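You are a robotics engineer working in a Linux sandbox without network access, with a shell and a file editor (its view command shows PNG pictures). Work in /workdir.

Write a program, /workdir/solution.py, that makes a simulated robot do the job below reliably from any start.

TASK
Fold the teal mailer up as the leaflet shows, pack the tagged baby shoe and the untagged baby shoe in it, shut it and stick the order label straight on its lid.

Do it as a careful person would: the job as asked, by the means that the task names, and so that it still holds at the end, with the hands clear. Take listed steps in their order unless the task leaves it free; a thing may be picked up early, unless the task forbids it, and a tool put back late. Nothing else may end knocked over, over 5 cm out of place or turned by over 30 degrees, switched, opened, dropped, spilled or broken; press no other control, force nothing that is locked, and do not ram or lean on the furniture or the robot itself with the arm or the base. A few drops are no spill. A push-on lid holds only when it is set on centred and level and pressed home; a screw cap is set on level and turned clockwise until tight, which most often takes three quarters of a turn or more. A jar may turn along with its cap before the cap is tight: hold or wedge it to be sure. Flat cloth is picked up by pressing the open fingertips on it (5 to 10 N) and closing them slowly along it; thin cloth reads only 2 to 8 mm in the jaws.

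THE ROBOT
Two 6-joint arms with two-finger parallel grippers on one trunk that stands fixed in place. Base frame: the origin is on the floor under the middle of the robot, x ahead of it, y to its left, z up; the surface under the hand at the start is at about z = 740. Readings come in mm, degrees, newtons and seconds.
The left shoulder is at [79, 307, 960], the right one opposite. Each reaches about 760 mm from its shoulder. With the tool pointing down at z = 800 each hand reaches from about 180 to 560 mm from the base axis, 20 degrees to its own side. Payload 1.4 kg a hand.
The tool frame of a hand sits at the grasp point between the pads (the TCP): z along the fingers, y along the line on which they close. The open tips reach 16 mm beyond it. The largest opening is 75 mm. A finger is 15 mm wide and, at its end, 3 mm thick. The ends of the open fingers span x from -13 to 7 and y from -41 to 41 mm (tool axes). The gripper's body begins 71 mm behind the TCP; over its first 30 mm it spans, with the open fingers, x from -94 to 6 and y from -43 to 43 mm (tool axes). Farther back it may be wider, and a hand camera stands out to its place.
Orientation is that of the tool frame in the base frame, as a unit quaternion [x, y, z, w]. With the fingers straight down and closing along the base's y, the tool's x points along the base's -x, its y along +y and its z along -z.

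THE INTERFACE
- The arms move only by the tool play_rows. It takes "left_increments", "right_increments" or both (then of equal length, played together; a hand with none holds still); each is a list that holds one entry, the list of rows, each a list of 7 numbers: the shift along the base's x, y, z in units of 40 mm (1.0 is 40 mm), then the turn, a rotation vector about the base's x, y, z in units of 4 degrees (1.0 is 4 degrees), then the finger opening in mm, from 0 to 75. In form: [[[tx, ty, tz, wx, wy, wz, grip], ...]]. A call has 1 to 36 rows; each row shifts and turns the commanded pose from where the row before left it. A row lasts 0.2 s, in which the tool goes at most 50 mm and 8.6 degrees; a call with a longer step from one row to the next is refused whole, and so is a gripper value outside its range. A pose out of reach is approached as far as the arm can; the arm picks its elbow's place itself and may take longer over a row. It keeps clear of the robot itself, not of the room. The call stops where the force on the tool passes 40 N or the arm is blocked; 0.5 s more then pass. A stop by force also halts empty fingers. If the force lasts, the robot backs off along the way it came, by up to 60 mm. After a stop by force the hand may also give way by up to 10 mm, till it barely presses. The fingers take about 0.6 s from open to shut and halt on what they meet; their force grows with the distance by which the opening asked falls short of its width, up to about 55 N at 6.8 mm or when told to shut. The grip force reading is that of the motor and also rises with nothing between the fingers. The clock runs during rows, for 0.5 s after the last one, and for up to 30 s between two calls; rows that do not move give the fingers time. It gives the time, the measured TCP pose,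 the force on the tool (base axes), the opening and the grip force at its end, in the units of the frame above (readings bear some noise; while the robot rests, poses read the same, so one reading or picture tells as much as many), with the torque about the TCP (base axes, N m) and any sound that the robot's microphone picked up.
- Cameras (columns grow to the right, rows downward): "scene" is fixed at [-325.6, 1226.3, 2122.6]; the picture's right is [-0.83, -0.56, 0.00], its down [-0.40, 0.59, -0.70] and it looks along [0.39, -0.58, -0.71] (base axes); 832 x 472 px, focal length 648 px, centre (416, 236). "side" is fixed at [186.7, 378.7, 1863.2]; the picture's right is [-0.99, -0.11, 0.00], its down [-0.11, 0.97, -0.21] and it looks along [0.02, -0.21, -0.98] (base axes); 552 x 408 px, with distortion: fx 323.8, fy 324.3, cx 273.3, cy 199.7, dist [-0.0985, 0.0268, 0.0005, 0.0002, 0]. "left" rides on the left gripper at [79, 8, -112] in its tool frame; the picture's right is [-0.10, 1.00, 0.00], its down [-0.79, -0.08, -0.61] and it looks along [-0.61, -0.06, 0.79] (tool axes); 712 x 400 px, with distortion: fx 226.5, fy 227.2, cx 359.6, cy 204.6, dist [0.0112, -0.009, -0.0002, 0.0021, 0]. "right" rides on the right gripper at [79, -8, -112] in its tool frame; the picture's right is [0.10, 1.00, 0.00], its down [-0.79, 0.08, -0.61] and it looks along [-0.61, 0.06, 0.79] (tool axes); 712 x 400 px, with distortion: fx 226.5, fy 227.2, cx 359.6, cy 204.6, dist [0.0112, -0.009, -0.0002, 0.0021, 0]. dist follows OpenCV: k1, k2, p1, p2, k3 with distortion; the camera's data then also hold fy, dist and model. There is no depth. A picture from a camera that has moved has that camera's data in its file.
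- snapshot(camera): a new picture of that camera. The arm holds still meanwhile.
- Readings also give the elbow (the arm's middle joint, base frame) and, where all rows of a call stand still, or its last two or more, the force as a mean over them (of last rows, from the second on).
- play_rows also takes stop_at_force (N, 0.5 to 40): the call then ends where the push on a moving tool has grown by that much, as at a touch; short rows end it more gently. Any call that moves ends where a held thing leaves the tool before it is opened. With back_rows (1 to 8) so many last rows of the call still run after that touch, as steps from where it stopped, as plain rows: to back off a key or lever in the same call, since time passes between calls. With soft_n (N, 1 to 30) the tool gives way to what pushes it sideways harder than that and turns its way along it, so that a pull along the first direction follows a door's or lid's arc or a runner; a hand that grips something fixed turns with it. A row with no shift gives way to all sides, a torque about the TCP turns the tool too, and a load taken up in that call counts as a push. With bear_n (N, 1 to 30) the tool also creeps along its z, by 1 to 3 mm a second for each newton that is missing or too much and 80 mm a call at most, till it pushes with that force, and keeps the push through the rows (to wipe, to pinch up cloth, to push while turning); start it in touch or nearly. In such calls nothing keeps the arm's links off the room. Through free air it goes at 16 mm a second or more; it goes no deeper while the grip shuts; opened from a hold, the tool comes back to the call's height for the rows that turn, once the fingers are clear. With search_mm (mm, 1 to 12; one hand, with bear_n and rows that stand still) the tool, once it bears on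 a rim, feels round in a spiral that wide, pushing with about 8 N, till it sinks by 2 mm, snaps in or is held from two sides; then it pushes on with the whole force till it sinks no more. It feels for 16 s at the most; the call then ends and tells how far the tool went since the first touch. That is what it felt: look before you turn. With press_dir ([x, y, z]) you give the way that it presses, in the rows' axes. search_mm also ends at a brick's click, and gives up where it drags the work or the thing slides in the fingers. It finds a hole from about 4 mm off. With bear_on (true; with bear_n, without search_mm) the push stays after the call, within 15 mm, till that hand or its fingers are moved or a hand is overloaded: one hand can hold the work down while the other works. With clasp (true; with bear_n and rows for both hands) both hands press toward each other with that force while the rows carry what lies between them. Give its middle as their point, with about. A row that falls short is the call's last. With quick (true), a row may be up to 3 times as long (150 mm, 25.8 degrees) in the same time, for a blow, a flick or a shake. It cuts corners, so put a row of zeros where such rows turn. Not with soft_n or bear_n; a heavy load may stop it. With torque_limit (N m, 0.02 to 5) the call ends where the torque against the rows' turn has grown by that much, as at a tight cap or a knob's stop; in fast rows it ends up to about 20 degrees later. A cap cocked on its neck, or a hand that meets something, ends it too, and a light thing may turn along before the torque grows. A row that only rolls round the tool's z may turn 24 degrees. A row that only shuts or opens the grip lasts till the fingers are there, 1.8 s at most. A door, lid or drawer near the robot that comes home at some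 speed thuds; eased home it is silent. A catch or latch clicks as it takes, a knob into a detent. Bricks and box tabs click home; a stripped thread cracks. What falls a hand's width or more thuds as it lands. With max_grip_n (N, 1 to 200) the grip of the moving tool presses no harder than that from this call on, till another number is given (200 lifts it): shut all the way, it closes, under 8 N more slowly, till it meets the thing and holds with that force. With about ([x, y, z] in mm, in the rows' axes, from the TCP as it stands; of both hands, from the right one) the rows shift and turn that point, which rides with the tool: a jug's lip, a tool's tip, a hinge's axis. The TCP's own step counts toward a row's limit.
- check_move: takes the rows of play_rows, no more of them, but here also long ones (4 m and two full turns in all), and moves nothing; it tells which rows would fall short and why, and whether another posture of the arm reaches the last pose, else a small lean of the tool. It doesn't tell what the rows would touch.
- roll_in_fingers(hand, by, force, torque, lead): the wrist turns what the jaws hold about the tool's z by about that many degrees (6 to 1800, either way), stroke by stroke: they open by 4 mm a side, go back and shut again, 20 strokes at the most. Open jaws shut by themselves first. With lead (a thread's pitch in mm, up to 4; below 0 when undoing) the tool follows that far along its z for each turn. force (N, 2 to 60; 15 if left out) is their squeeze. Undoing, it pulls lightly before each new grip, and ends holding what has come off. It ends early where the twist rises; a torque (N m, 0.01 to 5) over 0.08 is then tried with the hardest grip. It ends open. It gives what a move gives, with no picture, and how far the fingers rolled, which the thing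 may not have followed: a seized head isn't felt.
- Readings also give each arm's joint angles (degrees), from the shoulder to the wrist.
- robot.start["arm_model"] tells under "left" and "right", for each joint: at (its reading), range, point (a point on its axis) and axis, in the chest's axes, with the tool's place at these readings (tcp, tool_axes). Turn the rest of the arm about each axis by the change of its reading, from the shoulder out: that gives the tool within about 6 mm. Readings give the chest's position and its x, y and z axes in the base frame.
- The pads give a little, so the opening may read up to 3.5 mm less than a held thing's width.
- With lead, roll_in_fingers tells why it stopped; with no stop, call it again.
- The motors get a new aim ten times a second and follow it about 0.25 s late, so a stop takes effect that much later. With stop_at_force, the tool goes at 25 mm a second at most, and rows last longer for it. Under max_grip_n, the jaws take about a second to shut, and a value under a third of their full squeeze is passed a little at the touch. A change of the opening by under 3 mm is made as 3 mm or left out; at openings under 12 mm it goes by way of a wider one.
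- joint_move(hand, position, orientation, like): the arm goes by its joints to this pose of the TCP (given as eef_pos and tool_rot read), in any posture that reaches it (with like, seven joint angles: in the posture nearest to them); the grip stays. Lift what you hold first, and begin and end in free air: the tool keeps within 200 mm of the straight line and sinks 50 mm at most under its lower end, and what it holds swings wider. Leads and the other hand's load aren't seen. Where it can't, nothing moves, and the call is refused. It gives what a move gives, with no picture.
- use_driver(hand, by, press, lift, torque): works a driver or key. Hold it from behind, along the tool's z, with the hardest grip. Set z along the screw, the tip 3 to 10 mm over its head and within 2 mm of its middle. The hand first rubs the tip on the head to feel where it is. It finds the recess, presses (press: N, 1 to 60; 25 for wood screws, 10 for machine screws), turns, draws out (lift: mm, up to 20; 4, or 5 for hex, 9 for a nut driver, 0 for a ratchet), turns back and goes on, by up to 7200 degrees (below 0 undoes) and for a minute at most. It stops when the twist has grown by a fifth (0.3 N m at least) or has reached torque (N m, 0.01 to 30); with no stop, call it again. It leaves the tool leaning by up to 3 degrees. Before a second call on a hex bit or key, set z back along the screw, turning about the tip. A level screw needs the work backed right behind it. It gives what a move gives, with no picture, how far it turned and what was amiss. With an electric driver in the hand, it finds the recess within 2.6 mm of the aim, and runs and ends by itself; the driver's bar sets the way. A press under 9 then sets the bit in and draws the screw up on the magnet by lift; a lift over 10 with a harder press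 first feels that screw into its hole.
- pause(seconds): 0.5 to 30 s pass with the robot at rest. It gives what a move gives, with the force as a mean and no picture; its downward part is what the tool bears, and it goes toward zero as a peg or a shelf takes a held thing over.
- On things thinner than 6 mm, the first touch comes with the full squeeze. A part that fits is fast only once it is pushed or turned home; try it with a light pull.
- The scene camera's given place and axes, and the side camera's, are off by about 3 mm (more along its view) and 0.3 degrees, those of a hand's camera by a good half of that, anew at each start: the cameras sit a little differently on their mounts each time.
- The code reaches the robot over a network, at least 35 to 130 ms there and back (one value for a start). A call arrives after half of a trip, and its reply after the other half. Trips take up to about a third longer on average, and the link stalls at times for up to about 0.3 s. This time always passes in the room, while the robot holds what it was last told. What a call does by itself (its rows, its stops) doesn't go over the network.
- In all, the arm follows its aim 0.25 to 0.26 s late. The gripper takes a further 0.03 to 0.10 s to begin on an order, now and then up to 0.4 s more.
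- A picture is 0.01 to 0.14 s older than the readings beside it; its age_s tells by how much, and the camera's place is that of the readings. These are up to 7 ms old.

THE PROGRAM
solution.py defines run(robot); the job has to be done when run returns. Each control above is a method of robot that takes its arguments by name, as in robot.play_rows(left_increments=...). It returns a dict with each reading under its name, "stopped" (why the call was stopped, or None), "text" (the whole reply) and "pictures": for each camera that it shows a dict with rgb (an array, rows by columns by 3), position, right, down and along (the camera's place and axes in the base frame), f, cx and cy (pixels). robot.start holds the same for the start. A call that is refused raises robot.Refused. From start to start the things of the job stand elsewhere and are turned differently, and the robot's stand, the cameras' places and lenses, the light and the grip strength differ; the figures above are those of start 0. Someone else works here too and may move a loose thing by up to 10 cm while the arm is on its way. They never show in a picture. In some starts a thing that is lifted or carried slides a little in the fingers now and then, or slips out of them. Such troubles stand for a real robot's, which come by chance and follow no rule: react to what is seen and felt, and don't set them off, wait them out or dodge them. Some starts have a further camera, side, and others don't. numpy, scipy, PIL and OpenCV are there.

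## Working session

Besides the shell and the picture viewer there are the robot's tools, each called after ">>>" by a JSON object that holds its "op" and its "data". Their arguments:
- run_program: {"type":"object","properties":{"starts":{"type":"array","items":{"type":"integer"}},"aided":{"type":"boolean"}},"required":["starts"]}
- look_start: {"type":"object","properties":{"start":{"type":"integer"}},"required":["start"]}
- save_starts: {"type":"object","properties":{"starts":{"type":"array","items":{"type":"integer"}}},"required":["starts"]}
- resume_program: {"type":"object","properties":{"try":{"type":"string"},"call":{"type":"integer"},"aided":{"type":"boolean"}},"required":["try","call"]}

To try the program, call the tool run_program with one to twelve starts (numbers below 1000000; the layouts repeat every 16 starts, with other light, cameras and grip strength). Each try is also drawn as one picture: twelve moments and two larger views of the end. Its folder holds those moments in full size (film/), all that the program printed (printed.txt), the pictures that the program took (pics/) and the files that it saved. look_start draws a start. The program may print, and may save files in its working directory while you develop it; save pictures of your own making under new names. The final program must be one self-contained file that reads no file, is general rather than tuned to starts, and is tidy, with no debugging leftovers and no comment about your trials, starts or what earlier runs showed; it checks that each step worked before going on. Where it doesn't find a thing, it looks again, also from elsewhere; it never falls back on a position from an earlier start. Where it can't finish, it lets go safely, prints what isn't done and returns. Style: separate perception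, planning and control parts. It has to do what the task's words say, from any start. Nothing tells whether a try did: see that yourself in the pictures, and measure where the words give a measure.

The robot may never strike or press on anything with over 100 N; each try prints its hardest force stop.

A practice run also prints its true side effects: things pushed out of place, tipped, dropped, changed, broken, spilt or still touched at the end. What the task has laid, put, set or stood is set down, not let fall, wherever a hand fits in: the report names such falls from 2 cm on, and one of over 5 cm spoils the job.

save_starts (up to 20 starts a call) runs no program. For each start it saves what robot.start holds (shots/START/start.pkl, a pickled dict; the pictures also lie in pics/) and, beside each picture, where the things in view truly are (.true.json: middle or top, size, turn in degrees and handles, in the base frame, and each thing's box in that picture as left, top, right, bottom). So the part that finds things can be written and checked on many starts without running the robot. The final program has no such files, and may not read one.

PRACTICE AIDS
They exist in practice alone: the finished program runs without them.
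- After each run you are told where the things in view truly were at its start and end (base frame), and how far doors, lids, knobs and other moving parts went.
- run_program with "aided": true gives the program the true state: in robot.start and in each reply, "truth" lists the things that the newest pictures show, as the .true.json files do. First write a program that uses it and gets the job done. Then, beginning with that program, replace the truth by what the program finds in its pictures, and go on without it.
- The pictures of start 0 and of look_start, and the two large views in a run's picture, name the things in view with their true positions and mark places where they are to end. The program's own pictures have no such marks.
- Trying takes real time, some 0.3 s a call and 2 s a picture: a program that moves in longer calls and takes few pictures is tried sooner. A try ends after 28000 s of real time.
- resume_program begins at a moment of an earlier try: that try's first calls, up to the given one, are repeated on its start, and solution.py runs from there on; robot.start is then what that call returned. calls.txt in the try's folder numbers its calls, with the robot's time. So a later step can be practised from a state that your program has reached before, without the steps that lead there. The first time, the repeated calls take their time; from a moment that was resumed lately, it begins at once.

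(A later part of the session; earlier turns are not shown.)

```bash
cd /workdir && sed -n 1,330p src/d_recipes.py
```

```text
# =============================================================================
# Planning: the moves of each step, in the mailer's frame
# =============================================================================

class Way:
    """A waypoint: tool pose, finger opening, and the force (N) that a point of the tool is to exert."""

    def __init__(self, tool, opening, push=(0, 0, 0), point=TIP):
        self.tool, self.opening = tool, opening
        self.push, self.point = np.asarray(push, float), np.asarray(point, float)

    def on(self, frame):
        return Way(frame @ self.tool, self.opening, frame[:3, :3] @ self.push, self.point)

    def lifted(self, height):
        return Way(shift(z=height) @ self.tool, self.opening)

    def opened(self, opening):
        return Way(self.tool, opening, self.push, self.point)


def attitude(inward=0.0, ahead=0.0, yaw=0.0):
    """Tool rotation on a bench: fingers down and closing along x, turned by yaw, then pointed inward and ahead."""
    return spin((ahead, inward, 0)) @ spin(Z * yaw) @ facing(-Z, -Y)


class Bench:
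    """A hand's own axes at the mailer: x toward its side, y away from the robot; the left hand's are mirrored."""

    def __init__(self, hand, lid_side=None):
        self.hand = hand
        self.axes = spin(Z * -90 * SIDE.get(lid_side, 0)) @ np.diag([-SIDE[hand], 1, 1])
        self.mirror = np.array([1, -SIDE[hand], 1])

    def way(self, rotation, point, target, opening, push=(0, 0, 0)):
        """The waypoint that puts a point of the tool on a target."""
        point = self.mirror * point
        return Way(place(self.axes @ rotation * self.mirror, point, self.axes @ target), opening,
                   self.axes @ push, point)

    def locate(self, tool, point):
        return apply(tool, self.mirror * point) @ self.axes


def ray(angle, run=X):
    """Direction of a panel that is folded up by this angle."""
    return run * cosd(angle) + Z * sind(angle)


def crease_moment(angle, stiffness):
    """Moment (N mm) that folds a fresh crease so far."""
    return stiffness * min(angle, 0.45 * angle + 5.5)


def by(hand, ways):
    """Ways paired with their hand. Each move lists its telling ways so, for choosing where to make it."""
    return [(hand, way) for way in ways]


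class Press:
    """Closed fingers that bear straight down on a spot."""

    def __init__(self, bench, rotation, spot, force, height=CARD):
        self.hand, self.spot = bench.hand, bench.axes @ (*spot, height)
        touch = bench.way(rotation, TIP, (*spot, height), 0)
        self.hover = touch.lifted(45)
        self.landing = [touch.lifted(3)] + [Way(touch.tool, 0, -f * Z) for f in (1, 3, 6, force)]

    def braced(self, push):
        """The press, leaning against a push of the other hand."""
        return Way(self.landing[-1].tool, 0, self.landing[-1].push - push)

    def ways(self):
        return by(self.hand, self.landing[-1:])


class Flap:
    """A flat panel that the closed fingers prise up by its edge, so far that it stays a little raised."""

    TOP, MOST_LEAN, ENOUGH = 38.0, 32.0, 8.0

    def __init__(self, name, bench, holder, hinge, run, length, stiffness, rotation=attitude()):
        self.name, self.bench, self.hand, self.holder = name, bench, bench.hand, holder
        self.hinge, self.run = np.array([*hinge, 0.0]), np.array([*run, 0.0])
        self.length, self.stiffness, self.rotation = length, stiffness, rotation
        self.doubtful, self.prised = {name: (-3, 105)}, {name: 14}
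        self.edge = bench.axes @ (self.hinge + length * self.run)
        self.inward = bench.axes @ -self.run
        self.grip = 3.0 + max(stiffness, 1.7)
        self.hover = self.prise(length + 12, 0).lifted(60)

    def slope(self, mailer):
        return mailer.folds[self.name]

    def hinge_at(self, slope):
        return self.hinge

    def finger(self, outward, above=0.0):
        """A point at the lower corner of the fingers' ends, so far outward from between the jaws."""
        corner = np.clip(-20 * self.rotation[2, 0], -5, 5)
        return np.array([corner, np.sign(self.rotation[:, 1] @ self.run) * outward, TIP[2] - above])

    def way(self, finger, opening, lean, radius, angle, radial, across):
        """A finger at a radius and angle about the crease, pushing toward the crease and across the card."""
        push = across * ray(angle + 90, self.run) - radial * ray(angle, self.run)
        return self.bench.way(spin(np.cross(Z, self.run) * lean) @ self.rotation, finger,
                              self.hinge_at(angle) + radius * ray(angle, self.run), opening, push)

    def prise(self, radius, angle, radial=0.0, across=0.0):
        """The fingers lean over the card as it rises, which keeps its edge on their flank."""
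        lean = np.clip(4 + 0.82 * angle, 4, self.MOST_LEAN)
        return self.way(self.finger(-3), 0, -lean, radius, angle, radial, across)

    def radius(self, tool):
        return np.hypot(*np.array([self.run, Z]) @ (self.bench.locate(tool, self.finger(-3)) - self.hinge))

    def landing(self, overhangs, attempt=0):
        """Down beside the edge: on the table, or just below the card where that overhangs the table."""
        if overhangs:
            return [self.prise(self.length + 7, -5)]
        return [self.prise(self.length + 7, 0, across=-force) for force in (1, 2.5, 5 + attempt)]

    def catching(self, overhangs, attempt):
        """Each new attempt bears a little harder on the table."""
        if overhangs:
            return [self.prise(self.length, -5, self.grip)]
        return [self.prise(self.length, 0, self.grip + 3 + attempt, -5 - attempt),
                self.prise(self.length, 0, self.grip, -1 - attempt)]

    def lifting(self, radius):
        ways = [self.prise(radius, angle, self.grip, crease_moment(angle, self.stiffness) / self.length)
                for angle in np.linspace(0, self.TOP, 7)]
        return ways + ways[-1:]

    def leaving(self, radius):
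        return [self.prise(radius + 2, self.TOP), self.prise(radius + 16, self.TOP - 8), self.hover]

    def ways(self):
        return self.holder.ways() + by(self.hand, [self.hover, self.landing(False)[0], *self.lifting(self.length)[::3]])


class FoldedFlap(Flap):
    """One finger of the open jaws then folds the flap far over, so that it springs back to about upright."""

    def __init__(self, *flap, last, press, rest, dwell=1, leans=(10, 30), peek=0.0):
        super().__init__(*flap)
        self.last, self.press, self.rest = last, press, rest
        self.dwell, self.leans, self.peek = dwell, leans, peek

    def sweep(self, radius, angle, radial=0.0, across=0.0, progress=0.0, above=0.0, opening=40.0):
        return self.way(self.finger(opening / 2, above), opening, np.interp(progress, (0, 1), self.leans),
                        radius, angle, radial, across)

    def behind(self, angle):
        """The finger beside the raised edge, which is to meet it a little above the tip."""
        above = min(12.0, self.length * sind(angle) - 2)
        return self.sweep(self.length, angle, above=above).on(shift(*(-12 * self.inward))), above

    def sweeping(self, start):
        """From behind the raised flap over to its last angle."""
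        above, radius = self.behind(start)[1], self.length - 13
        ways = [self.sweep(self.length, angle, np.interp(angle, (25, 55, 85), (self.grip - 1.3, 2, 0)),
                           crease_moment(angle, self.stiffness) / self.length, (angle - start) / 130,
                           np.interp(angle, (start, 85), (above, 12)))
                for angle in np.linspace(start, 85, 6)]
        stages = [(angle, 0) for angle in np.linspace(100, self.last, 4)] + [(self.last, self.press)] * self.dwell
        return ways + [self.sweep(radius, angle, 0, crease_moment(angle, self.stiffness) / radius + extra,
                                  (angle - start) / 130, opening=np.interp(angle, (100, 140), (40, 22)))
                       for angle, extra in stages]

    def returning(self):
        radius = self.length - 13
        clear = self.sweep(radius + 8, 70, progress=0.3)
        return [self.sweep(radius, self.last - 10, progress=1, opening=22),
                self.sweep(radius + 4, 120, progress=0.6, opening=34), clear, clear.lifted(35),
                clear.lifted(70).on(shift(*self.peek * self.inward))]

    def ways(self):
        return super().ways() + by(self.hand, self.sweeping(20)[::2] + self.returning()[-1:])


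def first_folds(lid_side):
    """Front wall, far wing, near wing and tuck flap of a blank whose lid points to that side."""
    lid, front = Bench(lid_side, lid_side), Bench(OTHER[lid_side], lid_side)
    on_base, on_lid = Press(lid, attitude(40), (30, -30), 17), Press(front, attitude(45), (-155, -10), 14)
    wings = [FoldedFlap(f"{side} wing", lid, on_lid, (195, sign * WING_X), (0, sign), WING_END - WING_X, 2.0,
                        attitude(20, 0, 90), leans=(9, 9), last=175, press=9, rest=90, dwell=4)
             for side, sign in ((OTHER[lid_side], 1), (lid_side, -1))]
    return [FoldedFlap("front", front, on_base, (WALL_Y, -30), (1, 0), WALL_H, 3.0, last=152, press=2.5, rest=73,
                       peek=50),
            *wings,
            FoldedFlap("tuck", lid, on_lid, (TUCK_Y, -10), (1, 0), TUCK_END - TUCK_Y, 3.0, last=172, press=2, rest=89)]


class BackWall:
    """The hand pinches the near wing and steers the lid so that it folds the back wall."""

    OVER = ((8, -8), (20, -20), (35, -35), (50, -48), (70, -62), (90, -75), (110, -88), (125, -100), (140, -112),
            (150, -121), (154, -124), (154, -124))
    BACK = ((130, -108, 0.65), (105, -85, 0.35), (82, -64, 0))
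    RESULT = {"back": 58, "lid": -62}

    def __init__(self, lid_side):
        self.hand, self.bench = lid_side, Bench(lid_side, lid_side)
        self.holder = Press(Bench(OTHER[lid_side], lid_side), attitude(22), (20, -10), 15)

    def way(self, wall, lid, share=1.0, opening=0.0):
        target = (WALL_Y, -77, CARD / 2) + WALL_H * ray(wall) + 92 * ray(wall + lid) + 33 * ray(wall + lid + 90)
        force = share * (crease_moment(wall, 3) + crease_moment(-lid, 3) + 20) / WALL_H
        return self.bench.way(attitude(36 - wall - lid, 0, 90), np.zeros(3), target, opening, force * ray(wall + 90))

    def folding(self, start):
        return [self.way(wall, lid) for wall, lid in self.OVER if wall > start]

    def returning(self):
        return [self.way(*stage) for stage in self.BACK]

    def ways(self):
        return self.holder.ways() + by(self.hand, self.folding(0)[::2] + self.returning())


class Ear:
    """The hand pinches an ear from above and twists it inward."""

    def __init__(self, hand, wall):
        self.hand, self.bench, self.wall, self.name = hand, Bench(hand), wall, f"{hand} {wall} ear"
        self.holder = Press(Bench(OTHER[hand]), attitude(25), (175, -20), 14)
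        self.sign, self.radius, self.height, self.tilt, self.first, self.lean = {
            "front": (-1, 34, 44, 0, 20, 12), "back": (1, 50, 45, 30, 0, 8)}[wall]

    def way(self, angle, opening=0.0, aside=0.0):
        up, along = ear_axes(self.sign, self.lean, angle)
        target = (EAR_X, self.sign * (WALL_Y + aside), CARD / 2) + self.height * up + self.radius * along
        rotation = facing(-up * cosd(self.tilt) - along * sind(self.tilt), along * self.sign)
        return self.bench.way(rotation, np.zeros(3), target, opening)

    def astride(self, wall_angle, ear_angle):
        """The open jaws about the ear as it stands."""
        angle = max(self.first, ear_angle)
        aside = 40 * (cosd(wall_angle) - sind(self.lean)) + self.radius * sind(angle - ear_angle + 2)
        return self.way(angle, 50, 0.6 * aside), self.way(angle)

    def twisting(self, start):
        return [self.way(angle) for angle in (*np.linspace(max(self.first, start), 158, 8)[1:], 158, 158)]

    def returning(self):
        return [self.way(angle) for angle in (132, 106, 81)]

    def ways(self):
        return self.holder.ways() + by(self.hand, [self.astride(70, -5)[0].lifted(30), *self.twisting(0)[::2]])


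def ear_axes(sign, lean, angle):
    """Directions of an ear's crease and of the ear itself, on a wall that leans outward."""
    inward = np.array([0, -sign * cosd(lean), sind(lean)])
    return ray(90 - lean, sign * Y), X * cosd(angle) + inward * sind(angle)


def on_inner_wall(outer, rolled, radius, y):
    """A point of the inner wall, for the outer wall's angle and that of each of the two creases above it."""
    return ((SIDE_X, y, CARD / 2) + (TOP_X - SIDE_X) * ray(outer) + (INNER_X - TOP_X) * ray(outer + rolled)
            + radius * ray(outer + 2 * rolled))


def side_shape(mailer, hand):
    """The outer wall's angle and the mean of the two creases above it."""
    return mailer.folds[f"{hand} outer"], (mailer.folds[f"{hand} top"] + mailer.folds[f"{hand} inner"]) / 2


class OuterWall(Flap):
    """The side panel is taken up by its edge, pinched, and pulled far over once, so that it stays steep."""

    TOP, MOST_LEAN, ENOUGH, Y_AT = 42.0, 26.0, 6.0, -8.0

    def __init__(self, hand):
        holder = {"right": Press(Bench("left"), attitude(30, 0, 90), (25, -5), 16),
                  "left": Press(Bench("right"), attitude(15), (25, -30), 16)}[hand]
        super().__init__(f"{hand} outer", Bench(hand), holder, (146.2, self.Y_AT), (1, 0), INNER_END - 146.2, 1.2)
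        self.doubtful = {self.name: (-3, 75), f"{hand} inner": (-6, 45)}
        self.prised = {self.name: 3, f"{hand} top": 4, f"{hand} inner": 4}
        self.result = {f"{hand} outer": 56, f"{hand} top": 3, f"{hand} inner": -2}
        self.viewpoint = self.bench.way(attitude(20), TIP, (165, -75, 135), 30)

    def slope(self, mailer):
        return np.dot(side_shape(mailer, self.hand), (1, 2))

    def hinge_at(self, slope):
        """The outer wall takes a share of the slope and lifts the creases above it."""
        return (SIDE_X, self.Y_AT, 0) + (self.hinge[0] - SIDE_X) * ray(0.3 * max(slope, 0))

    def astride(self, target, opening, lean=10.0, push=(0, 0, 0)):
        return self.bench.way(attitude(lean), (0, -opening / 2, 0), target, opening, push)

    def rim(self, outer, rolled):
        """The inner wall's edge, or as near to it as the pads get."""
        return np.maximum(on_inner_wall(outer, rolled, 57, self.Y_AT), (-np.inf, -np.inf, 18))

    def reaching(self, *shape):
        return [self.astride(self.rim(*shape) + offset, 45) for offset in ((13, 0, 30), (11, 0, 0))]

    def gathering(self, outer, rolled):
        """One finger pushes the edge up and the jaws shut on it."""
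        stages = ((2, 12, 45, 10, 0.2), (6, 20, 45, 10, 0.4), (14, 27, 32, 6, 0.6), (25, 31, 16, 3, 0.6))
        ways = [self.astride(self.rim(outer, rolled), 45, 10, -X)]
        for low, more, opening, lean, force in stages:
            slope, low = low + 2 * more, max(low, outer)
            if slope > outer + 2 * rolled:
                ways.append(self.astride(self.rim(low, (slope - low) / 2), opening, lean,
                                         force * ray(slope + 90) - ray(slope) * lean / 10))
        return ways + [self.pinch(max(outer, 25), (87 - max(outer, 25)) / 2)]

    def pinch(self, outer, rolled, share=1.0):
        return self.bench.way(attitude(90 - outer - 2 * rolled), np.zeros(3),
                              on_inner_wall(outer, rolled, 57, self.Y_AT), 0,
                              share * crease_moment(outer, 2) / WALL_H * ray(outer + 90))

    def raising(self, outer):
        stages = ((40, 23), (55, 15), (70, 7), (88, -3, 1.2), (104, -12, 1.5), *[(118, -19, 1.8)] * 3, (90, -8, 0.6),
                  (60, 1, 0))
        return [self.pinch(*stage) for stage in stages if stage[0] > min(outer, 59)]

    def ways(self):
        return super().ways() + by(self.hand, self.reaching(0, 0) + self.raising(0)[::2] + [self.viewpoint])


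class Uprights:
    """One hand holds the front wall upright; the other draws the back wall up by its ear, then bears on both ears."""
```

```bash
cd /workdir && sed -n 330,575p src/d_recipes.py; cat harness.py; cat build.py; cat smoke.py | head -40
```

```text
    FINGER = (0, -39, 16)

    def __init__(self, hand):
        self.hand, self.helper = hand, OTHER[hand]

    def pinch(self, height=28.0, opening=0.0, force=0.0, wall=90.0):
        target = (45, -WALL_Y - 32 * cosd(wall), height)
        return Bench(self.hand).way(attitude(30, 0, 90), TIP, target, opening, -force * Z)

    def on_ear(self, lean, push=(0, 0, 0), inward=0.0, ahead=-2.0):
        up, along = ear_axes(1, lean, 82)
        target = (EAR_X - inward, WALL_Y, CARD / 2) + 55.2 * up + 23 * along
        return Bench(self.helper).way(attitude(18, ahead, 90), self.FINGER, target, 75, push)

    def drawing(self, lean):
        return [self.on_ear(lean).lifted(3), self.on_ear(lean, -Z), self.on_ear(lean - 1, (-0.4, -0.5, -2.5), 1),
                self.on_ear(lean - 5, (-1, -1, -3.5), 4), self.on_ear(12, (-1, -0.8, -4), 4)]

    def bearing(self, tool):
        """The rest of the way, with a sideways push that corrects the finger's drift so far."""
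        aside = -1 + np.clip(0.2 * (83.5 - Bench(self.helper).locate(tool, self.FINGER)[0]), -1.5, 1.5)
        last = self.on_ear(-1, (aside, 0, -9), 4, 0)
        return [self.on_ear(6, (aside, -0.6, -4), 4), self.on_ear(0, (aside, -0.3, -5), 4, 0),
                Way(last.tool, 75, last.push)]

    def ways(self):
        return by(self.hand, [self.pinch()]) + by(self.helper, [self.on_ear(30), self.on_ear(0)])


class InnerWall:
    """One finger pushes the side upright, both roll the inner wall down, clamp it and push its tabs home."""

    Y_AT = -20.0

    def __init__(self, hand, first):
        self.name, self.hand, self.bench = f"{hand} inner", hand, Bench(hand)
        self.uprights = Uprights(hand) if first else None
        self.holder = None if first else Press(Bench(OTHER[hand]), attitude(20, 12), (26, -25), 14)
        self.result = {f"{hand} outer": 90, f"{hand} top": 88, f"{hand} inner": 92, "front": 90, "back": 91,
                       f"{hand} front ear": 90, f"{hand} back ear": 90}
        self.sprung = {f"{hand} outer": 54, f"{hand} top": 42, f"{hand} inner": 48}
        self.hover = self.inner_finger((195, -75, 130), 28, 0)

    def inner_finger(self, target, lean, opening, push=(0, 0, 0)):
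        return self.bench.way(attitude(lean), (0, opening / 2 + 3, 16), target, opening, push)

    def outer_finger(self, height, lean, opening, down=0.0, inward=1.0):
        return self.bench.way(attitude(lean, np.interp(lean, (0, 20), (12, 0))), (0, -max(opening, 6) / 2, 16),
                              (86.8, self.Y_AT, height), opening, (-inward, 0, -down))

    def behind(self, outer, rolled, lean, opening=0.0, force=0.0, off=0.0):
        """One finger on the back of the inner wall, or so far off it."""
        slope = outer + 2 * rolled
        return self.inner_finger(on_inner_wall(outer, rolled, 39, self.Y_AT) + off * ray(slope - 90),
                                 max(lean, 95 - slope), opening, force * ray(slope + 90))

    def reaching(self, outer, rolled):
        near = self.behind(outer, rolled, 38, off=22)
        return [Way(near.tool @ shift(z=-45), 0), near]

    def raising(self, outer, rolled):
        stages = ((33, 12, 38, 5, 0), (45, 17, 44, 20, 0.3), (58, 19, 50, 38, 0.5), (70, 20, 55, 48, 0.7),
                  (80, 21, 55, 48, 1), (90, 21, 55, 48, 1.2))
        return [self.behind(outer, rolled, 38)] + [self.behind(stage[0], max(rolled, stage[1]), *stage[2:])
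                                                   for stage in stages if stage[0] > min(outer, 75)]

    def rolling(self):
        return [self.outer_finger(*stage) for stage in ((50, 38, 48, 1, 1.2), (49, 18, 44, 2, 1.2),
                                                        (42, 4, 39, 2.5, 1.2), (28, 0, 31, 2.5, 1.2), (15, 0, 22, 2))]

    def clamp(self, down=0.0):
        return self.outer_finger(14, 0, 0, down)

    def astride(self, height, opening):
        return self.bench.way(attitude(0, 12), TIP, (EAR_X, self.Y_AT - max(0, height - 13) / 12, height), opening)

    def ways(self):
        ways = by(self.hand, self.reaching(54, 0) + self.raising(54, 0)[::2] + self.rolling()[::2])
        return ways + (self.uprights or self.holder).ways()


EARS = [Ear(hand, wall) for hand in ("right", "left") for wall in ("front", "back")]
OUTER_WALLS = [OuterWall("right"), OuterWall("left")]
INNER_WALLS = [InnerWall("right", first=True), InnerWall("left", first=False)]

BOX_HEIGHT = 61.0
LABEL_PLACE = shift(*LABEL_ON_LID, BOX_HEIGHT)


class Lid:
    """One hand's closed fingers raise the lid while the other holds the box.

    That one then bears on the tuck flap, which bends it in and keeps the light box from being pushed away."""

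    RESULT = {"lid": 90, "tuck": 90, "left wing": 90, "right wing": 90}
    UPRIGHT = 100.0
    # How far the lid is ajar, the tuck flap's fold and the force on it, the slant and share of the push on the lid.
    STAGES = ((95, 100, 1.0, 90, 0.1), (88, 108, 1.4, 80, 0.4), (78, 111, 1.6, 68, 0.6), (66, 112, 1.7, 55, 0.7),
              (54, 112, 1.7, 45, 0.8), (42, 112, 1.7, 35, 0.9), (34, 112, 1.7, 30, 1.0), (26, 112, 1.7, 26, 1.0))

    def __init__(self, hand):
        self.hand, self.helper = hand, OTHER[hand]

    @staticmethod
    def on_lid(ajar, along, above, x):
        return (x, WALL_Y, 59) + along * ray(ajar, -Y) + above * ray(ajar + 90, -Y)

    @staticmethod
    def ajar(mailer):
        return 180 - mailer.folds["back"] - mailer.folds["lid"]

    def pinch(self, height=47.0, opening=0.0, force=0.0, x=40.0, y=-WALL_Y):
        return Bench(self.helper).way(attitude(60, 0, 90), TIP, (x, y, height), opening, (0, force / 4, -force))

    def unpinching(self):
        return [self.pinch(), *[self.pinch(opening=14)] * 2, self.pinch(75, 14, x=55), self.pinch(100, 0, x=65, y=-85)]

    def push(self, ajar, slant=None, share=1.0, off=0.0, aside=0.0):
        """The fingers on the lid when it is so far ajar; they push at a slant from straight down."""
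        slant = ajar if slant is None else slant
        along, x = np.interp(ajar, (60, 100), (68, 76)), np.interp(ajar, (100, 150), (15, 35))
        force = share * 3 * (8 + 0.45 * max(0, 147 - ajar)) / along / cosd(ajar - slant)
        above = 1.5 + off + max(0, -cosd(ajar)) * (0.6 * (WING_X - x) + 3)
        rotation = attitude(np.interp(ajar, (50, 88), (45, 68)), np.interp(ajar, (110, 150), (0, 12)))
        return Bench(self.hand).way(rotation, (5, 0, 16), self.on_lid(ajar, along, above, x + aside), 0,
                                    -force * ray(slant + 90, -Y))

    def raising(self, start):
        """Up and over, and back to where the lid stands almost by itself."""
        stages = ((140,), (125,), (110,), (92, 80), (82, 65), (72, 52), (72, 52), (86, 80, 0.6))
        return ([self.push(start)] + [self.push(*stage) for stage in stages if stage[0] < start]
                + [self.push(self.UPRIGHT, share=0.25)])

    def guide(self, ajar, fold, force=0.0, radius=36.0, off=0.0):
        """The helper's fingers on the outside of the tuck flap, which they also draw along."""
        along, outward = ray(ajar - fold, -Y), ray(ajar - fold + 90, -Y)
        target = self.on_lid(ajar, TUCK_Y - LID_Y, 0, 5) + radius * along + (4 + off) * outward
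        return Bench(self.helper).way(attitude(45, 10, 90), TIP, target, 0, force * (0.3 * along - outward))

    def tucking(self, start):
        """The ways of both hands."""
        stages = [stage for stage in self.STAGES if stage[0] < start - 3]
        return {self.helper: [self.guide(start, 88)] + [self.guide(*stage[:3]) for stage in stages]
                + [self.guide(18, 108, 1.6, 27), self.guide(18, 100, 0, 22, 30)],
                self.hand: [self.push(start, share=0.2)] + [self.push(stage[0], *stage[3:]) for stage in stages]
                + [self.push(15, 18, 1.4), self.push(12, 0, 1.4)]}

    def closing(self):
        return [self.push(6, 0, 1.5), self.push(0, 0, 1.5), self.push(0, 0, 3)]

    def ways(self):
        return (by(self.hand, [self.push(154, share=0, off=14, aside=100), *self.raising(154)[::2], self.push(0)])
                + by(self.helper, [self.pinch(), self.unpinching()[-1], *self.tucking(100)[self.helper][::3]]))


class LabelGrip:
    """A pinch on the label's free end; its ways lie in the label's frame.

    Where there is no room for a flat hand, a steep one scoops the end up on its lower finger first."""

    PITCH, HANG, HELD = 35.0, 41.0, 8.5
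    DEPTH, FREE = LABEL_LENGTH / 2 - HELD, LABEL_LENGTH - HELD

    def __init__(self, hand, skew, camera_side, steepness=PITCH):
        self.hand, self.helper, self.skew, self.camera_side = hand, OTHER[hand], skew, camera_side
        self.steepness = steepness
        self.opening = max(24.0, (self.HELD * sind(steepness) + 7) / cosd(steepness))

    def way(self, y, z, opening, pitch=PITCH, by_lower_finger=False):
        rotation = spin(ray(90 - pitch, Y) * self.skew) @ facing(ray(-pitch, Y), X * self.camera_side)
        lower = -np.sign(rotation[:, 1] @ (Y + Z)) * opening / 2 * by_lower_finger
        return Way(place(rotation, TIP + lower * Y, (0, y, z)), opening)

    def under_edge(self, y, z, opening):
        """The lower finger's spot for the label's edge is so far from where that edge lies."""
        tip = (0, y - LABEL_LENGTH / 2, z) + self.HELD * ray(-self.steepness, Y)
        return self.way(*tip[1:], opening, self.steepness, True)

    def hover(self):
        return self.under_edge(-40 * cosd(self.steepness), 40 * sind(self.steepness) ** 3, self.opening)

    def reaching(self):
        return self.under_edge(-7, -2, self.opening)

    def scooping(self):
        """The edge is led along the curve that it takes as the label bends up."""
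        bends = self.steepness / 70 * np.array([0, 1 / 3, 2 / 3, 1, 1])
        return [self.under_edge(0.5 + 13 * bend**2.3, 22 * bend, opening)
                for bend, opening in zip(bends, (*np.linspace(self.opening, 12, 4), 0))]

    def peeling(self):
        return [self.way(y, z, 0, self.steepness)
                for y, z in ((-22, 28), (-8, 55), (-8, 35 + self.FREE * sind(self.steepness)))]

    def label_in_tool(self):
        """Frame of the label as it hangs from the fingers."""
        return invert(self.way(0, 0, 0).tool) @ turn(X, -self.HANG) @ shift(y=self.DEPTH)

    def load(self):
        """Spheres that cover the label, in the tool's frame."""
        return np.c_[apply(self.label_in_tool(), raised(rectangle(-22, 22, 0, 35))), np.full(4, 8.0)]

    def laying(self):
        """The label's far end meets the lid first and stays put while the rest is let down."""
        return [self.way(LABEL_LENGTH / 2 - self.FREE * cosd(angle), self.FREE * sind(angle), 0)
                for angle in (self.HANG, 33, 25, 16, 9)]

    def unsticking(self):
        """The jaws open and tip up, which peels the glue off the lower finger."""
        y = 2 - self.DEPTH
        return ([self.way(y, 10, 0)] + [self.way(y, 8, 16, by_lower_finger=True)] * 2
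                + [self.way(y + 2, 4, 16, 55, True), self.way(y + 2, 4, 10, 70, True)])

    def withdrawing(self):
        y = 2 - self.DEPTH
        return [self.way(y - 30, 4, 10, 70, True), self.way(y - 30, 50, 10, 60)]

    def press(self, x, y, force):
        """The helper bears on a spot of the label's place on the lid; its way lies in the mailer's frame."""
        spot = (-SIDE[self.helper] * (LABEL_ON_LID[0] + x), LABEL_ON_LID[1] + y)
        return Press(Bench(self.helper), attitude(55, -20, 60), spot, force, BOX_HEIGHT)

    def viewpoints(self):
        """Where the helper's camera faces the label that hangs over the box."""
        return [Bench(self.helper).way(attitude(*angles), TIP, (0, y, 190), 75)
                for angles, y in (((45, 8, 120), 70), ((30, 15, 90), 90))]

    def steadying(self):
        return self.press(SIDE[self.hand] * (LABEL_WIDTH / 2 + 22), -6, 6)

    def pinning(self):
        return self.press(0, 15, 12)

    def meetings(self):
        """Ways, in the mailer's frame, at which both hands are at the same time."""
        pairs = ((self.laying()[0], self.steadying()), (self.unsticking()[-1], self.pinning()),
                 (self.withdrawing()[-1], self.pinning()))
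        return [{self.hand: way.on(LABEL_PLACE), self.helper: press.landing[0]} for way, press in pairs]

    def ways(self):
        return (by(self.hand, [way.on(LABEL_PLACE) for way in self.laying()[::4] + self.withdrawing()])
                + by(self.helper, [self.press(20, 35, 0).hover, self.press(20, -35, 0).hover, self.steadying().hover,
                                   self.viewpoints()[0]]))
"""Dev harness around lib2: logging of truth against estimates, checkpoints, picture metadata."""
import sys,pickle,time,glob,traceback,copy
sys.path.insert(0,'/workdir')
import lib2
from lib2 import *
np.set_printoptions(suppress=True,precision=1,linewidth=200)
TRUE={'front wall':'front','back wall':'back','lid':'lid','tuck flap':'tuck'}
SH={'front':'F','back':'B','lid':'lid','tuck':'T'}
for s_ in HANDS:
    for k,l,v in (('front ear','front ear','fe'),('back ear','back ear','be'),('outer wall','outer','o'),('wall top','top','t'),('inner wall','inner','i'),('lid wing','wing','w')):
        TRUE[f'{s_} {k}']=f'{s_} {l}';SH[f'{s_} {l}']=s_[0].upper()+v
class State:
    lines=[];pics=[];T={};fresh={};clock=0;job=None;t0=time.process_time();cpu={}
S=State
def say(*a):
    S.lines.append(' '.join(str(x) for x in a));open('log.txt','w').write('\n'.join(S.lines)+'\n')
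lib2.print=lambda *a:(say('>>',*a),print(*a))
class Counted:
    def __init__(s,robot,n=0):
        s._r=robot;s.n=n;s.note(robot.start)
    def note(s,reply):
        S.clock=reply.get('clock',S.clock);S.reply=reply
        if reply.get('pictures'):
            for t in reply.get('truth',[]): S.T[t['name']]=t;S.fresh[t['name']]=s.n
        extra=[f'{k}: {v}' for k,v in reply.items() if not k.startswith(('left_','right_','chest','text','clock','truth','pictures','stopped','arm_model','taken')) and 'joints allow' not in k and 'stops so far' not in k]
        if reply.get('stopped') or extra: say('  !',s.n,reply.get('stopped'),extra,reply.get('left_force'),reply.get('right_force'),where())
    def __getattr__(s,k):
        v=getattr(s._r,k)
        if k in('start','Refused'): return v
        def f(**kw):
            s.n+=1
            r=v(**kw);s.note(r);return r
        return f
def where():
    return '/'.join(f'{f.name}:{f.lineno}' for f in traceback.extract_stack() if f.filename.endswith('lib2.py') and f.name not in('persist','play','move','go','work'))
def true_folds(since):
    return {TRUE[n[12:]]:t['now'] for n,t in S.T.items() if 'now' in t and S.fresh[n]>since}
def true_frame():
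    m=S.T.get('teal mailer')
    return None if m is None else planar(*m['centre'][:2],m['yaw'])
def fmt(F): return f'({F[0,3]:.0f},{F[1,3]:.0f},{heading(F):.0f})'
_develop=Rig.develop
def develop(s,camera,reply):
    p=_develop(s,camera,reply);n=getattr(s.robot,'n',0)
    if reply is not s.robot.start:
        m=S.job.mailer if S.job else None
        S.pics.append(dict(n=n,camera=camera,arms=p.arms,pose=p.pose,gain=p.gain,truth=reply.get('truth'),where=where(),step=S.step,
            data={k:v for k,v in reply['pictures'][camera].items() if k!='rgb'},mailer=m and (m.frame,dict(m.folds)),models=copy.deepcopy(s.models),hidden=None))
    return p
Rig.develop=develop
_look=Worker.look
def look(s,*hands,doubtful=None):
    n=s.rig.robot.n;before=s.mailer;t=time.process_time();err=None
    try: return _look(s,*hands,doubtful=doubtful)
    except Failed as e: err=e;raise
    finally:
        for p in S.pics[-len(hands):]: p['doubtful']=doubtful;p['group']=n
        tf=true_folds(n);m=s.mailer;T=true_frame();txt=''
        if T is not None:
            off=getattr(s,'offset',np.eye(4));T=off@T;d=invert(T)@m.frame
            txt=f'err({d[0,3]:.0f},{d[1,3]:.0f},{heading(d):.0f}) tilt {S.T["teal mailer"].get("tilt")}'
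        fs=' '.join(f'{SH[k]}={m.folds[k]:.0f}/{tf[k]:.0f}' if k in tf else f'{SH[k]}={m.folds[k]:.0f}' for k in SH if k in (doubtful or {}) or (k in tf and abs(tf[k]-m.folds[k])>5) or (T is None and abs(m.folds[k]-before.folds[k])>4))
        mv=gap(before.frame,m.frame)
        say(f'  look {n+1}',''.join(h[0] for h in hands),fmt(m.frame),f'mv {mv[0]:.0f}/{mv[1]:.0f}',txt,fs,f'[{S.fit}]',f'FAILED {err}' if err else '',f'{time.process_time()-t:.1f}s')
Worker.look=look
_explains=MailerTracker.explains
def explains(s,mailer,agreeing):
    S.fit=f'n{agreeing} ov{s.overlap(mailer):.2f}';return _explains(s,mailer,agreeing)
MailerTracker.explains=explains
_cal=lib2.calibrate_arms
def cal(models,sessions):
    f,mis=_cal(models,sessions);say('  calib views',len(sessions[-1][1]),f'misfit {mis:.2f}',fmt(f),'true',fmt(true_frame()) if S.T else '',[models[h].params[3:6] for h in HANDS])
    if S.T: S.job.offset=f@invert(true_frame())
    return f,mis
lib2.calibrate_arms=cal
_pinch=Job.pinch
def pinch(s,hand,what):
    try: _pinch(s,hand,what)
    finally: say('  pinch',what,s.rig[hand].width)
Job.pinch=pinch
_play=Rig.play
def play(s,tracks,**o):
    try: return _play(s,tracks,**o)
    finally:
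        m=S.job.mailer if S.job else None;I=invert(m.frame) if m else np.eye(4);out=[]
        for h in HANDS:
            a=s[h]
            if h in tracks or a.torque.any():
                tip,goal=apply(I@a.tool,TIP),apply(I@a.goal,TIP)
                out.append(f'{h[0].upper()}{"" if h in tracks else "(idle)"} goal{goal.round(0)} d{(tip-goal).round(1)} f{(I[:3,:3]@a.force).round(0)} w{a.width:.1f}')
        with open('trace.txt','a') as f: f.write(f'{getattr(s.robot,"n",0)} t{S.clock:.0f} {where()} '+' | '.join(out)+'\n')
Rig.play=play
_match=Chart.match
def match(s,*a):
    r=_match(s,*a);S.score=r[1];return r
Chart.match=match
_fl=lib2.find_label
def fl(p,g,*a):
    r=_fl(p,g,*a)
    t=S.T.get('order label');off=getattr(S.job,'offset',np.eye(4))
    say('  find_label guess',fmt(g),'->',None if r is None else (fmt(r),(invert(g)@r)[:3,3],round(heading(invert(g)@r),1)),f'score {S.score:.2f}','true',t and fmt(off@planar(*t['centre'][:2],t['yaw'])));return r
lib2.find_label=fl
def final_truth():
    T=true_frame()
    if T is None: return
    I=invert(T)
    say('TRUE',*[f"{n[:8]}{fmt(I@planar(*t['centre'][:2],t['yaw']))}z{t['centre'][2]-740:.0f}" for n,t in S.T.items() if 'shoe' in n or n=='order label'],' '.join(f'{SH[k]}={v:.0f}' for k,v in true_folds(-1).items()))
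def probe(job,tag,*cams):
    n=job.rig.robot.n
    for c in cams or('scene',): job.rig.snapshot(c)
    T=true_frame();off=getattr(job,'offset',np.eye(4));d=invert(job.mailer.frame)@off@T;tf=true_folds(n);l=S.T.get('order label')
    lab='' if not l or S.fresh['order label']<=n else f"label{fmt(invert(T)@planar(*l['centre'][:2],l['yaw']))} z{np.array(l['foot_top_z'])-740} tilt{l['tilt']}"
    say('   probe',tag,n+1,f'box moved({d[0,3]:.0f},{d[1,3]:.0f},{heading(d):.0f}) tilt',S.T['teal mailer']['tilt'],' '.join(f'{SH[k]}={tf[k]:.0f}' for k in('lid','tuck','back','front','left wing','right wing') if k in tf),lab,
        *[f'{h[0]}:d{(apply(job.in_mailer(h),TIP)-apply(invert(job.mailer.frame)@job.rig[h].goal,TIP)).round(0)}' for h in HANDS])
def checkpoint(job,number):
    d=dict(job.__dict__);rig=copy.copy(job.rig);rig.robot=None;d['rig']=rig
    for a in rig.arms.values(): a.reading={k:v for k,v in a.reading.items() if k!='pictures'}
    if number>6: d['sessions']=[]
    pickle.dump((d,job.rig.robot.n),open(f'ck_{number}.pkl','wb'))
def number_of(name): return name if isinstance(name,int) else next(i for i,s in enumerate(Job.STEPS) if name in s[0])
def restore(robot,run,step):
    d,n=pickle.load(open(glob.glob(f'/workdir/runs/{run}*')[0]+f'/ck_{number_of(step)}.pkl','rb'))
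    job=Job.__new__(Job);job.loads={};job.locked=set();job.carried=None;job.__dict__.update(d);job.rig.robot=Counted(robot,n);return job
def pick_resume(robot,options):
    """options: {run: step}; picks the run whose checkpoint matches robot.start"""
    import cv2
    st=robot.start
    for run,step in options.items():
        folder=glob.glob(f'/workdir/runs/{run}*')[0];d,n=pickle.load(open(folder+f'/ck_{number_of(step)}.pkl','rb'))
        if 'clock' in st and 'left_eef_pos' in st:
            r=d['rig'].arms['left'].reading
            if np.allclose(st['left_eef_pos'],r['left_eef_pos'],atol=2) and np.allclose(st['right_eef_pos'],r['right_eef_pos'],atol=2): return run,step
        for cam,p in st.get('pictures',{}).items():
            if cam in HANDS and np.linalg.norm(np.array(p['position'])-d['rig'].arms[cam].read_pose()[:3,3]-d['rig'].arms[cam].read_pose()[:3,:3]@d['rig'].arms[cam].model.mount[:3,3])<1.0: return run,step
    raise RuntimeError('no checkpoint matches')
def drive(robot,resume=None,until=None,tries=None,after=None):
    S.step='start';first=0
    if isinstance(resume,dict):
        import os,re
        say('cwd',os.getcwd());resume=pick_resume(robot,resume)
    if resume: job=restore(robot,*resume);first=number_of(resume[1])
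    else: job=Job(Counted(robot))
    S.job=job
    if tries: Job.TRIES=tries
    try:
        for number,step in enumerate(Job.STEPS):
            if number<first: continue
            checkpoint(job,number)
            if until is not None and number>=number_of(until): break
            S.step=step[0];say(f'STEP {number} call {job.rig.robot.n} t={S.clock:.0f} cpu={time.process_time()-S.t0:.0f}',step[0])
            ok=job.persist(*step)
            if 'survey' in step[0] and ok:
                off=getattr(job,'offset',np.eye(4))
                say('  room: front',job.room.outline[:,0].min(),'leaflet',job.room.leaflet_foot,'label',fmt(job.room.label),'shoes',*map(fmt,job.room.shoes),'| true',*[fmt(off@planar(*t['centre'][:2],t['yaw'])) for n,t in S.T.items() if 'shoe' in n or 'label' in n])
            if 'choose' in step[0] and ok: say('  stances',*{f'{fmt(v.frame)}={v.least:.0f}':0 for v in job.stances.values()},job.lid_side,job.label_grip and (job.lid.hand,job.label_grip.skew,job.label_grip.camera_side))
            if not ok: say('GAVE UP');break
        if after: after(job)
        job.rig.robot.snapshot(camera='scene');final_truth()
    except BaseException:
        say(traceback.format_exc())
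    finally:
        say(f'END call {job.rig.robot.n} t={S.clock:.0f} cpu={time.process_time()-S.t0:.0f}')
        pickle.dump(S.pics,open('pics.pkl','wb'))
import glob,sys
open('/workdir/lib2.py','w').write(''.join(open(f).read() for f in sorted(glob.glob('/workdir/src/*.py'))))
import sys,os;sys.path.insert(0,'/workdir');os.makedirs('/tmp/smoke',exist_ok=True)
from util import load
import solution
st=load(0);os.chdir('/tmp/smoke')
class R:
    Refused=RuntimeError;start=st
    def play_rows(s,**k): print('reached play_rows');os._exit(0)
    def snapshot(s,camera): return st
solution.run(R());os.system('cat log.txt')
```

View /workdir/tmp/o.png

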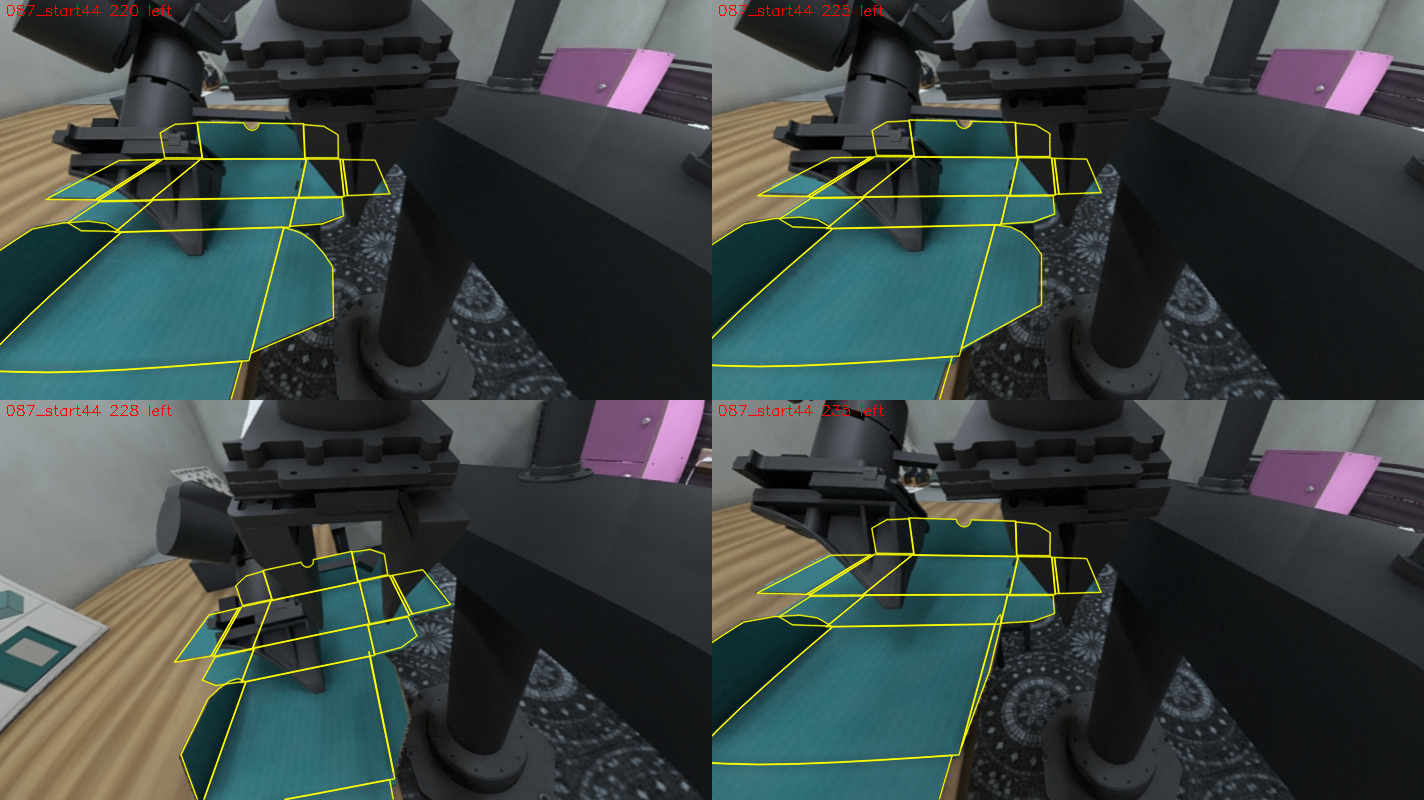

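```bash
cd /workdir && cat runs/087_start44/log.txt | cut -c1-260 | head -90; cat src/c_perception.py | sed -n 1,5p
```

```text
STEP 0 call 0 t=0 cpu=0 find the mailer
STEP 1 call 0 t=0 cpu=0 calibrate the arms
  calib views 12 misfit 0.56 (451,335,-120) true (453,329,-120) [array([ 0.8,  1.9, -3.2]), array([-1.7, -0.9, -0.9])]
STEP 2 call 34 t=55 cpu=3 survey the table
  find_label guess (508,-204,-90) -> ('(506,-201,-91)', array([-3.2, -1.8,  0.7]), np.float64(-0.9)) score 0.57 true (504,-201,-91)
  room: front 288.0 leaflet 770.0 label (506,-201,-91) shoes (512,592,156) (640,424,84) | true (646,428,93) (514,595,-30) (504,-201,-91) (545,-202,-91)
STEP 3 call 47 t=74 cpu=4 choose a place for the blank
  stances (360,15,0)=0 left None
STEP 4 call 47 t=74 cpu=5 lay the blank ready
  ! 52 stopped in row 3 (left hand): the held thing left the tool; the commanded pose is now the measured one [] [-2.1, -0.2, 1.0] [-0.6, 0.0, 0.2] take_stance:2422/clear_shoes:2430/pick_shoe:2607
  ! 66 stopped in row 3 (left hand): the held thing left the tool; the commanded pose is now the measured one [] [-0.3, -0.6, -0.7] [0.4, 0.2, 0.1] take_stance:2422/clear_shoes:2430/pick_shoe:2607
  look 82 lr (450,337,-120) mv 2/0 err(-1,-2,-0) tilt 0  [n311 ov0.94]  0.5s
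  look 86 lr (411,191,-120) mv 17/1 err(-1,-0,0) tilt 0  [n303 ov0.97]  0.5s
  look 90 lr (411,191,-120) mv 0/0 err(-1,-0,1) tilt 0  [n317 ov0.97]  0.4s
  look 94 lr (407,141,-87) mv 16/7 err(1,1,0) tilt 0  [n285 ov0.97]  0.7s
  look 98 lr (406,142,-87) mv 1/0 err(-0,1,1) tilt 0  [n240 ov0.96]  0.4s
  look 102 lr (430,113,-68) mv 58/25 err(0,0,0) tilt 0  [n328 ov0.97]  0.9s
  look 106 lr (429,113,-68) mv 0/0 err(-0,0,1) tilt 0  [n278 ov0.97]  0.4s
  ! 108 stopped in row 26 (left hand): the force on the tool passed its limit at 40 N (the readings are from after the stop); the commanded pose is now the measured one [] [-0.6, -0.1, 0.3] [0.7, -0.5, 0.6] take_stance:2423/slide:2440
>> Trouble trying to lay the blank ready: a move was cut short (stopped in row 26 (left hand): the force on the tool passed its limit at 40 N (the readings are from after the stop); the commanded pose is now the measured one).
  look 121 lr (422,85,-50) mv 29/18 err(1,1,0) tilt 0  [n265 ov0.97]  1.0s
  look 125 lr (424,84,-51) mv 2/0 err(2,2,-0) tilt 0  [n212 ov0.93]  0.5s
  ! 127 stopped in row 36 (left hand): the arm was blocked (hand on something outside); the commanded pose is now the measured one [] [0.0, 0.9, 1.1] [-0.8, 0.3, -0.1] take_stance:2423/slide:2440
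>> Trouble trying to lay the blank ready: a move was cut short (stopped in row 36 (left hand): the arm was blocked (hand on something outside); the commanded pose is now the measured one).
  look 140 lr (363,57,-19) mv 67/32 err(1,-1,0) tilt 0  [n139 ov0.87]  1.8s
  look 144 lr (364,57,-19) mv 1/0 err(1,0,0) tilt 0  [n223 ov0.97]  0.5s
  look 148 lr (357,28,-4) mv 13/4 err(1,-1,1) tilt 0  [n205 ov0.97]  0.6s
STEP 5 call 149 t=298 cpu=22 calibrate the arms again
  calib views 14 misfit 1.13 (356,27,-4) true (357,23,-5) [array([ 1.1,  1.9, -3.2]), array([-1.8, -0.8, -0.7])]
STEP 6 call 189 t=361 cpu=25 fold the front wall
  look 192 rl (358,27,-4) mv 2/0 err(2,-0,0) tilt 0 F=1/0 [n77 ov0.99]  0.6s
  look 195 r (358,26,-4) mv 1/0 err(1,-1,0) tilt 0  [n28 ov0.98]  0.3s
  look 200 r (357,24,-3) mv 3/0 err(1,-3,-0) tilt 0 F=16/10 [n28 ov0.98]  0.5s
  look 203 r (356,28,-4) mv 4/1 err(-0,0,-1) tilt 0 F=72/72 [n60 ov0.98]  0.5s
STEP 7 call 203 t=394 cpu=27 fold the first lid wing
  look 207 lr (357,28,-4) mv 1/0 err(1,2,-1) tilt 0 Rw=1/0 [n107 ov0.97]  0.6s
  look 210 l (358,29,-4) mv 0/0 err(1,2,-1) tilt 0  [n59 ov0.93]  0.2s
  look 215 l (358,29,-4) mv 0/0 err(2,1,-1) tilt 0 Rw=14/12 [n57 ov0.93]  0.3s
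  look 218 l (357,27,-4) mv 2/0 err(0,-0,-1) tilt 0 Rw=96/95 [n112 ov0.89]  0.5s
STEP 8 call 218 t=431 cpu=29 fold the second lid wing
  look 220 l (359,25,-3) mv 4/1 err(3,-3,-0) tilt 0 Lw=-0/0 [n103 ov0.99]  0.4s
  look 225 l (360,24,-4) mv 1/0 err(4,-4,0) tilt 0 Lw=14/17 [n99 ov0.99]  0.4s
  look 228 l (357,26,-4) mv 4/1 err(1,-1,-0) tilt 0 Lw=68/67 [n133 ov0.93]  0.6s
>> Trouble trying to fold the second lid wing: it has sprung back.
  look 235 lr (356,27,-4) mv 1/0 err(-1,-1,-0) tilt 0 Lw=67/67 [n167 ov0.99]  0.8s
  look 238 l (359,26,-4) mv 3/0 err(2,-1,0) tilt 0  [n110 ov0.98]  0.3s
  look 240 l (357,27,-4) mv 2/0 err(1,-0,-0) tilt 0 Lw=69/68 [n137 ov0.93]  0.6s
>> Trouble trying to fold the second lid wing: it has sprung back.
  look 247 lr (355,28,-5) mv 3/0 err(-2,1,-0) tilt 0 Lw=67/68 [n133 ov0.98]  0.8s
  look 250 l (361,27,-4) mv 6/1 err(4,-2,0) tilt 0  [n112 ov0.98]  0.3s
  look 252 l (358,28,-4) mv 3/1 err(1,-0,-0) tilt 0 Lw=70/69 [n141 ov0.92]  0.6s
>> Trouble trying to fold the second lid wing: it has sprung back.
GAVE UP
TRUE tagged b(-28,592,75)z21 untagged(109,577,-25)z21 order la(165,-217,-86)z75 Ri=0 F=72 Rt=-0 Rfe=0 Lfe=-2 Ro=0 Rbe=0 Lo=-0 Lt=-0 Li=-0 Rw=95 B=-0 lid=0 Lbe=0 Lw=69 T=0
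END call 257 t=540 cpu=35


# =============================================================================
# Perception: pictures and colours
# =============================================================================
```

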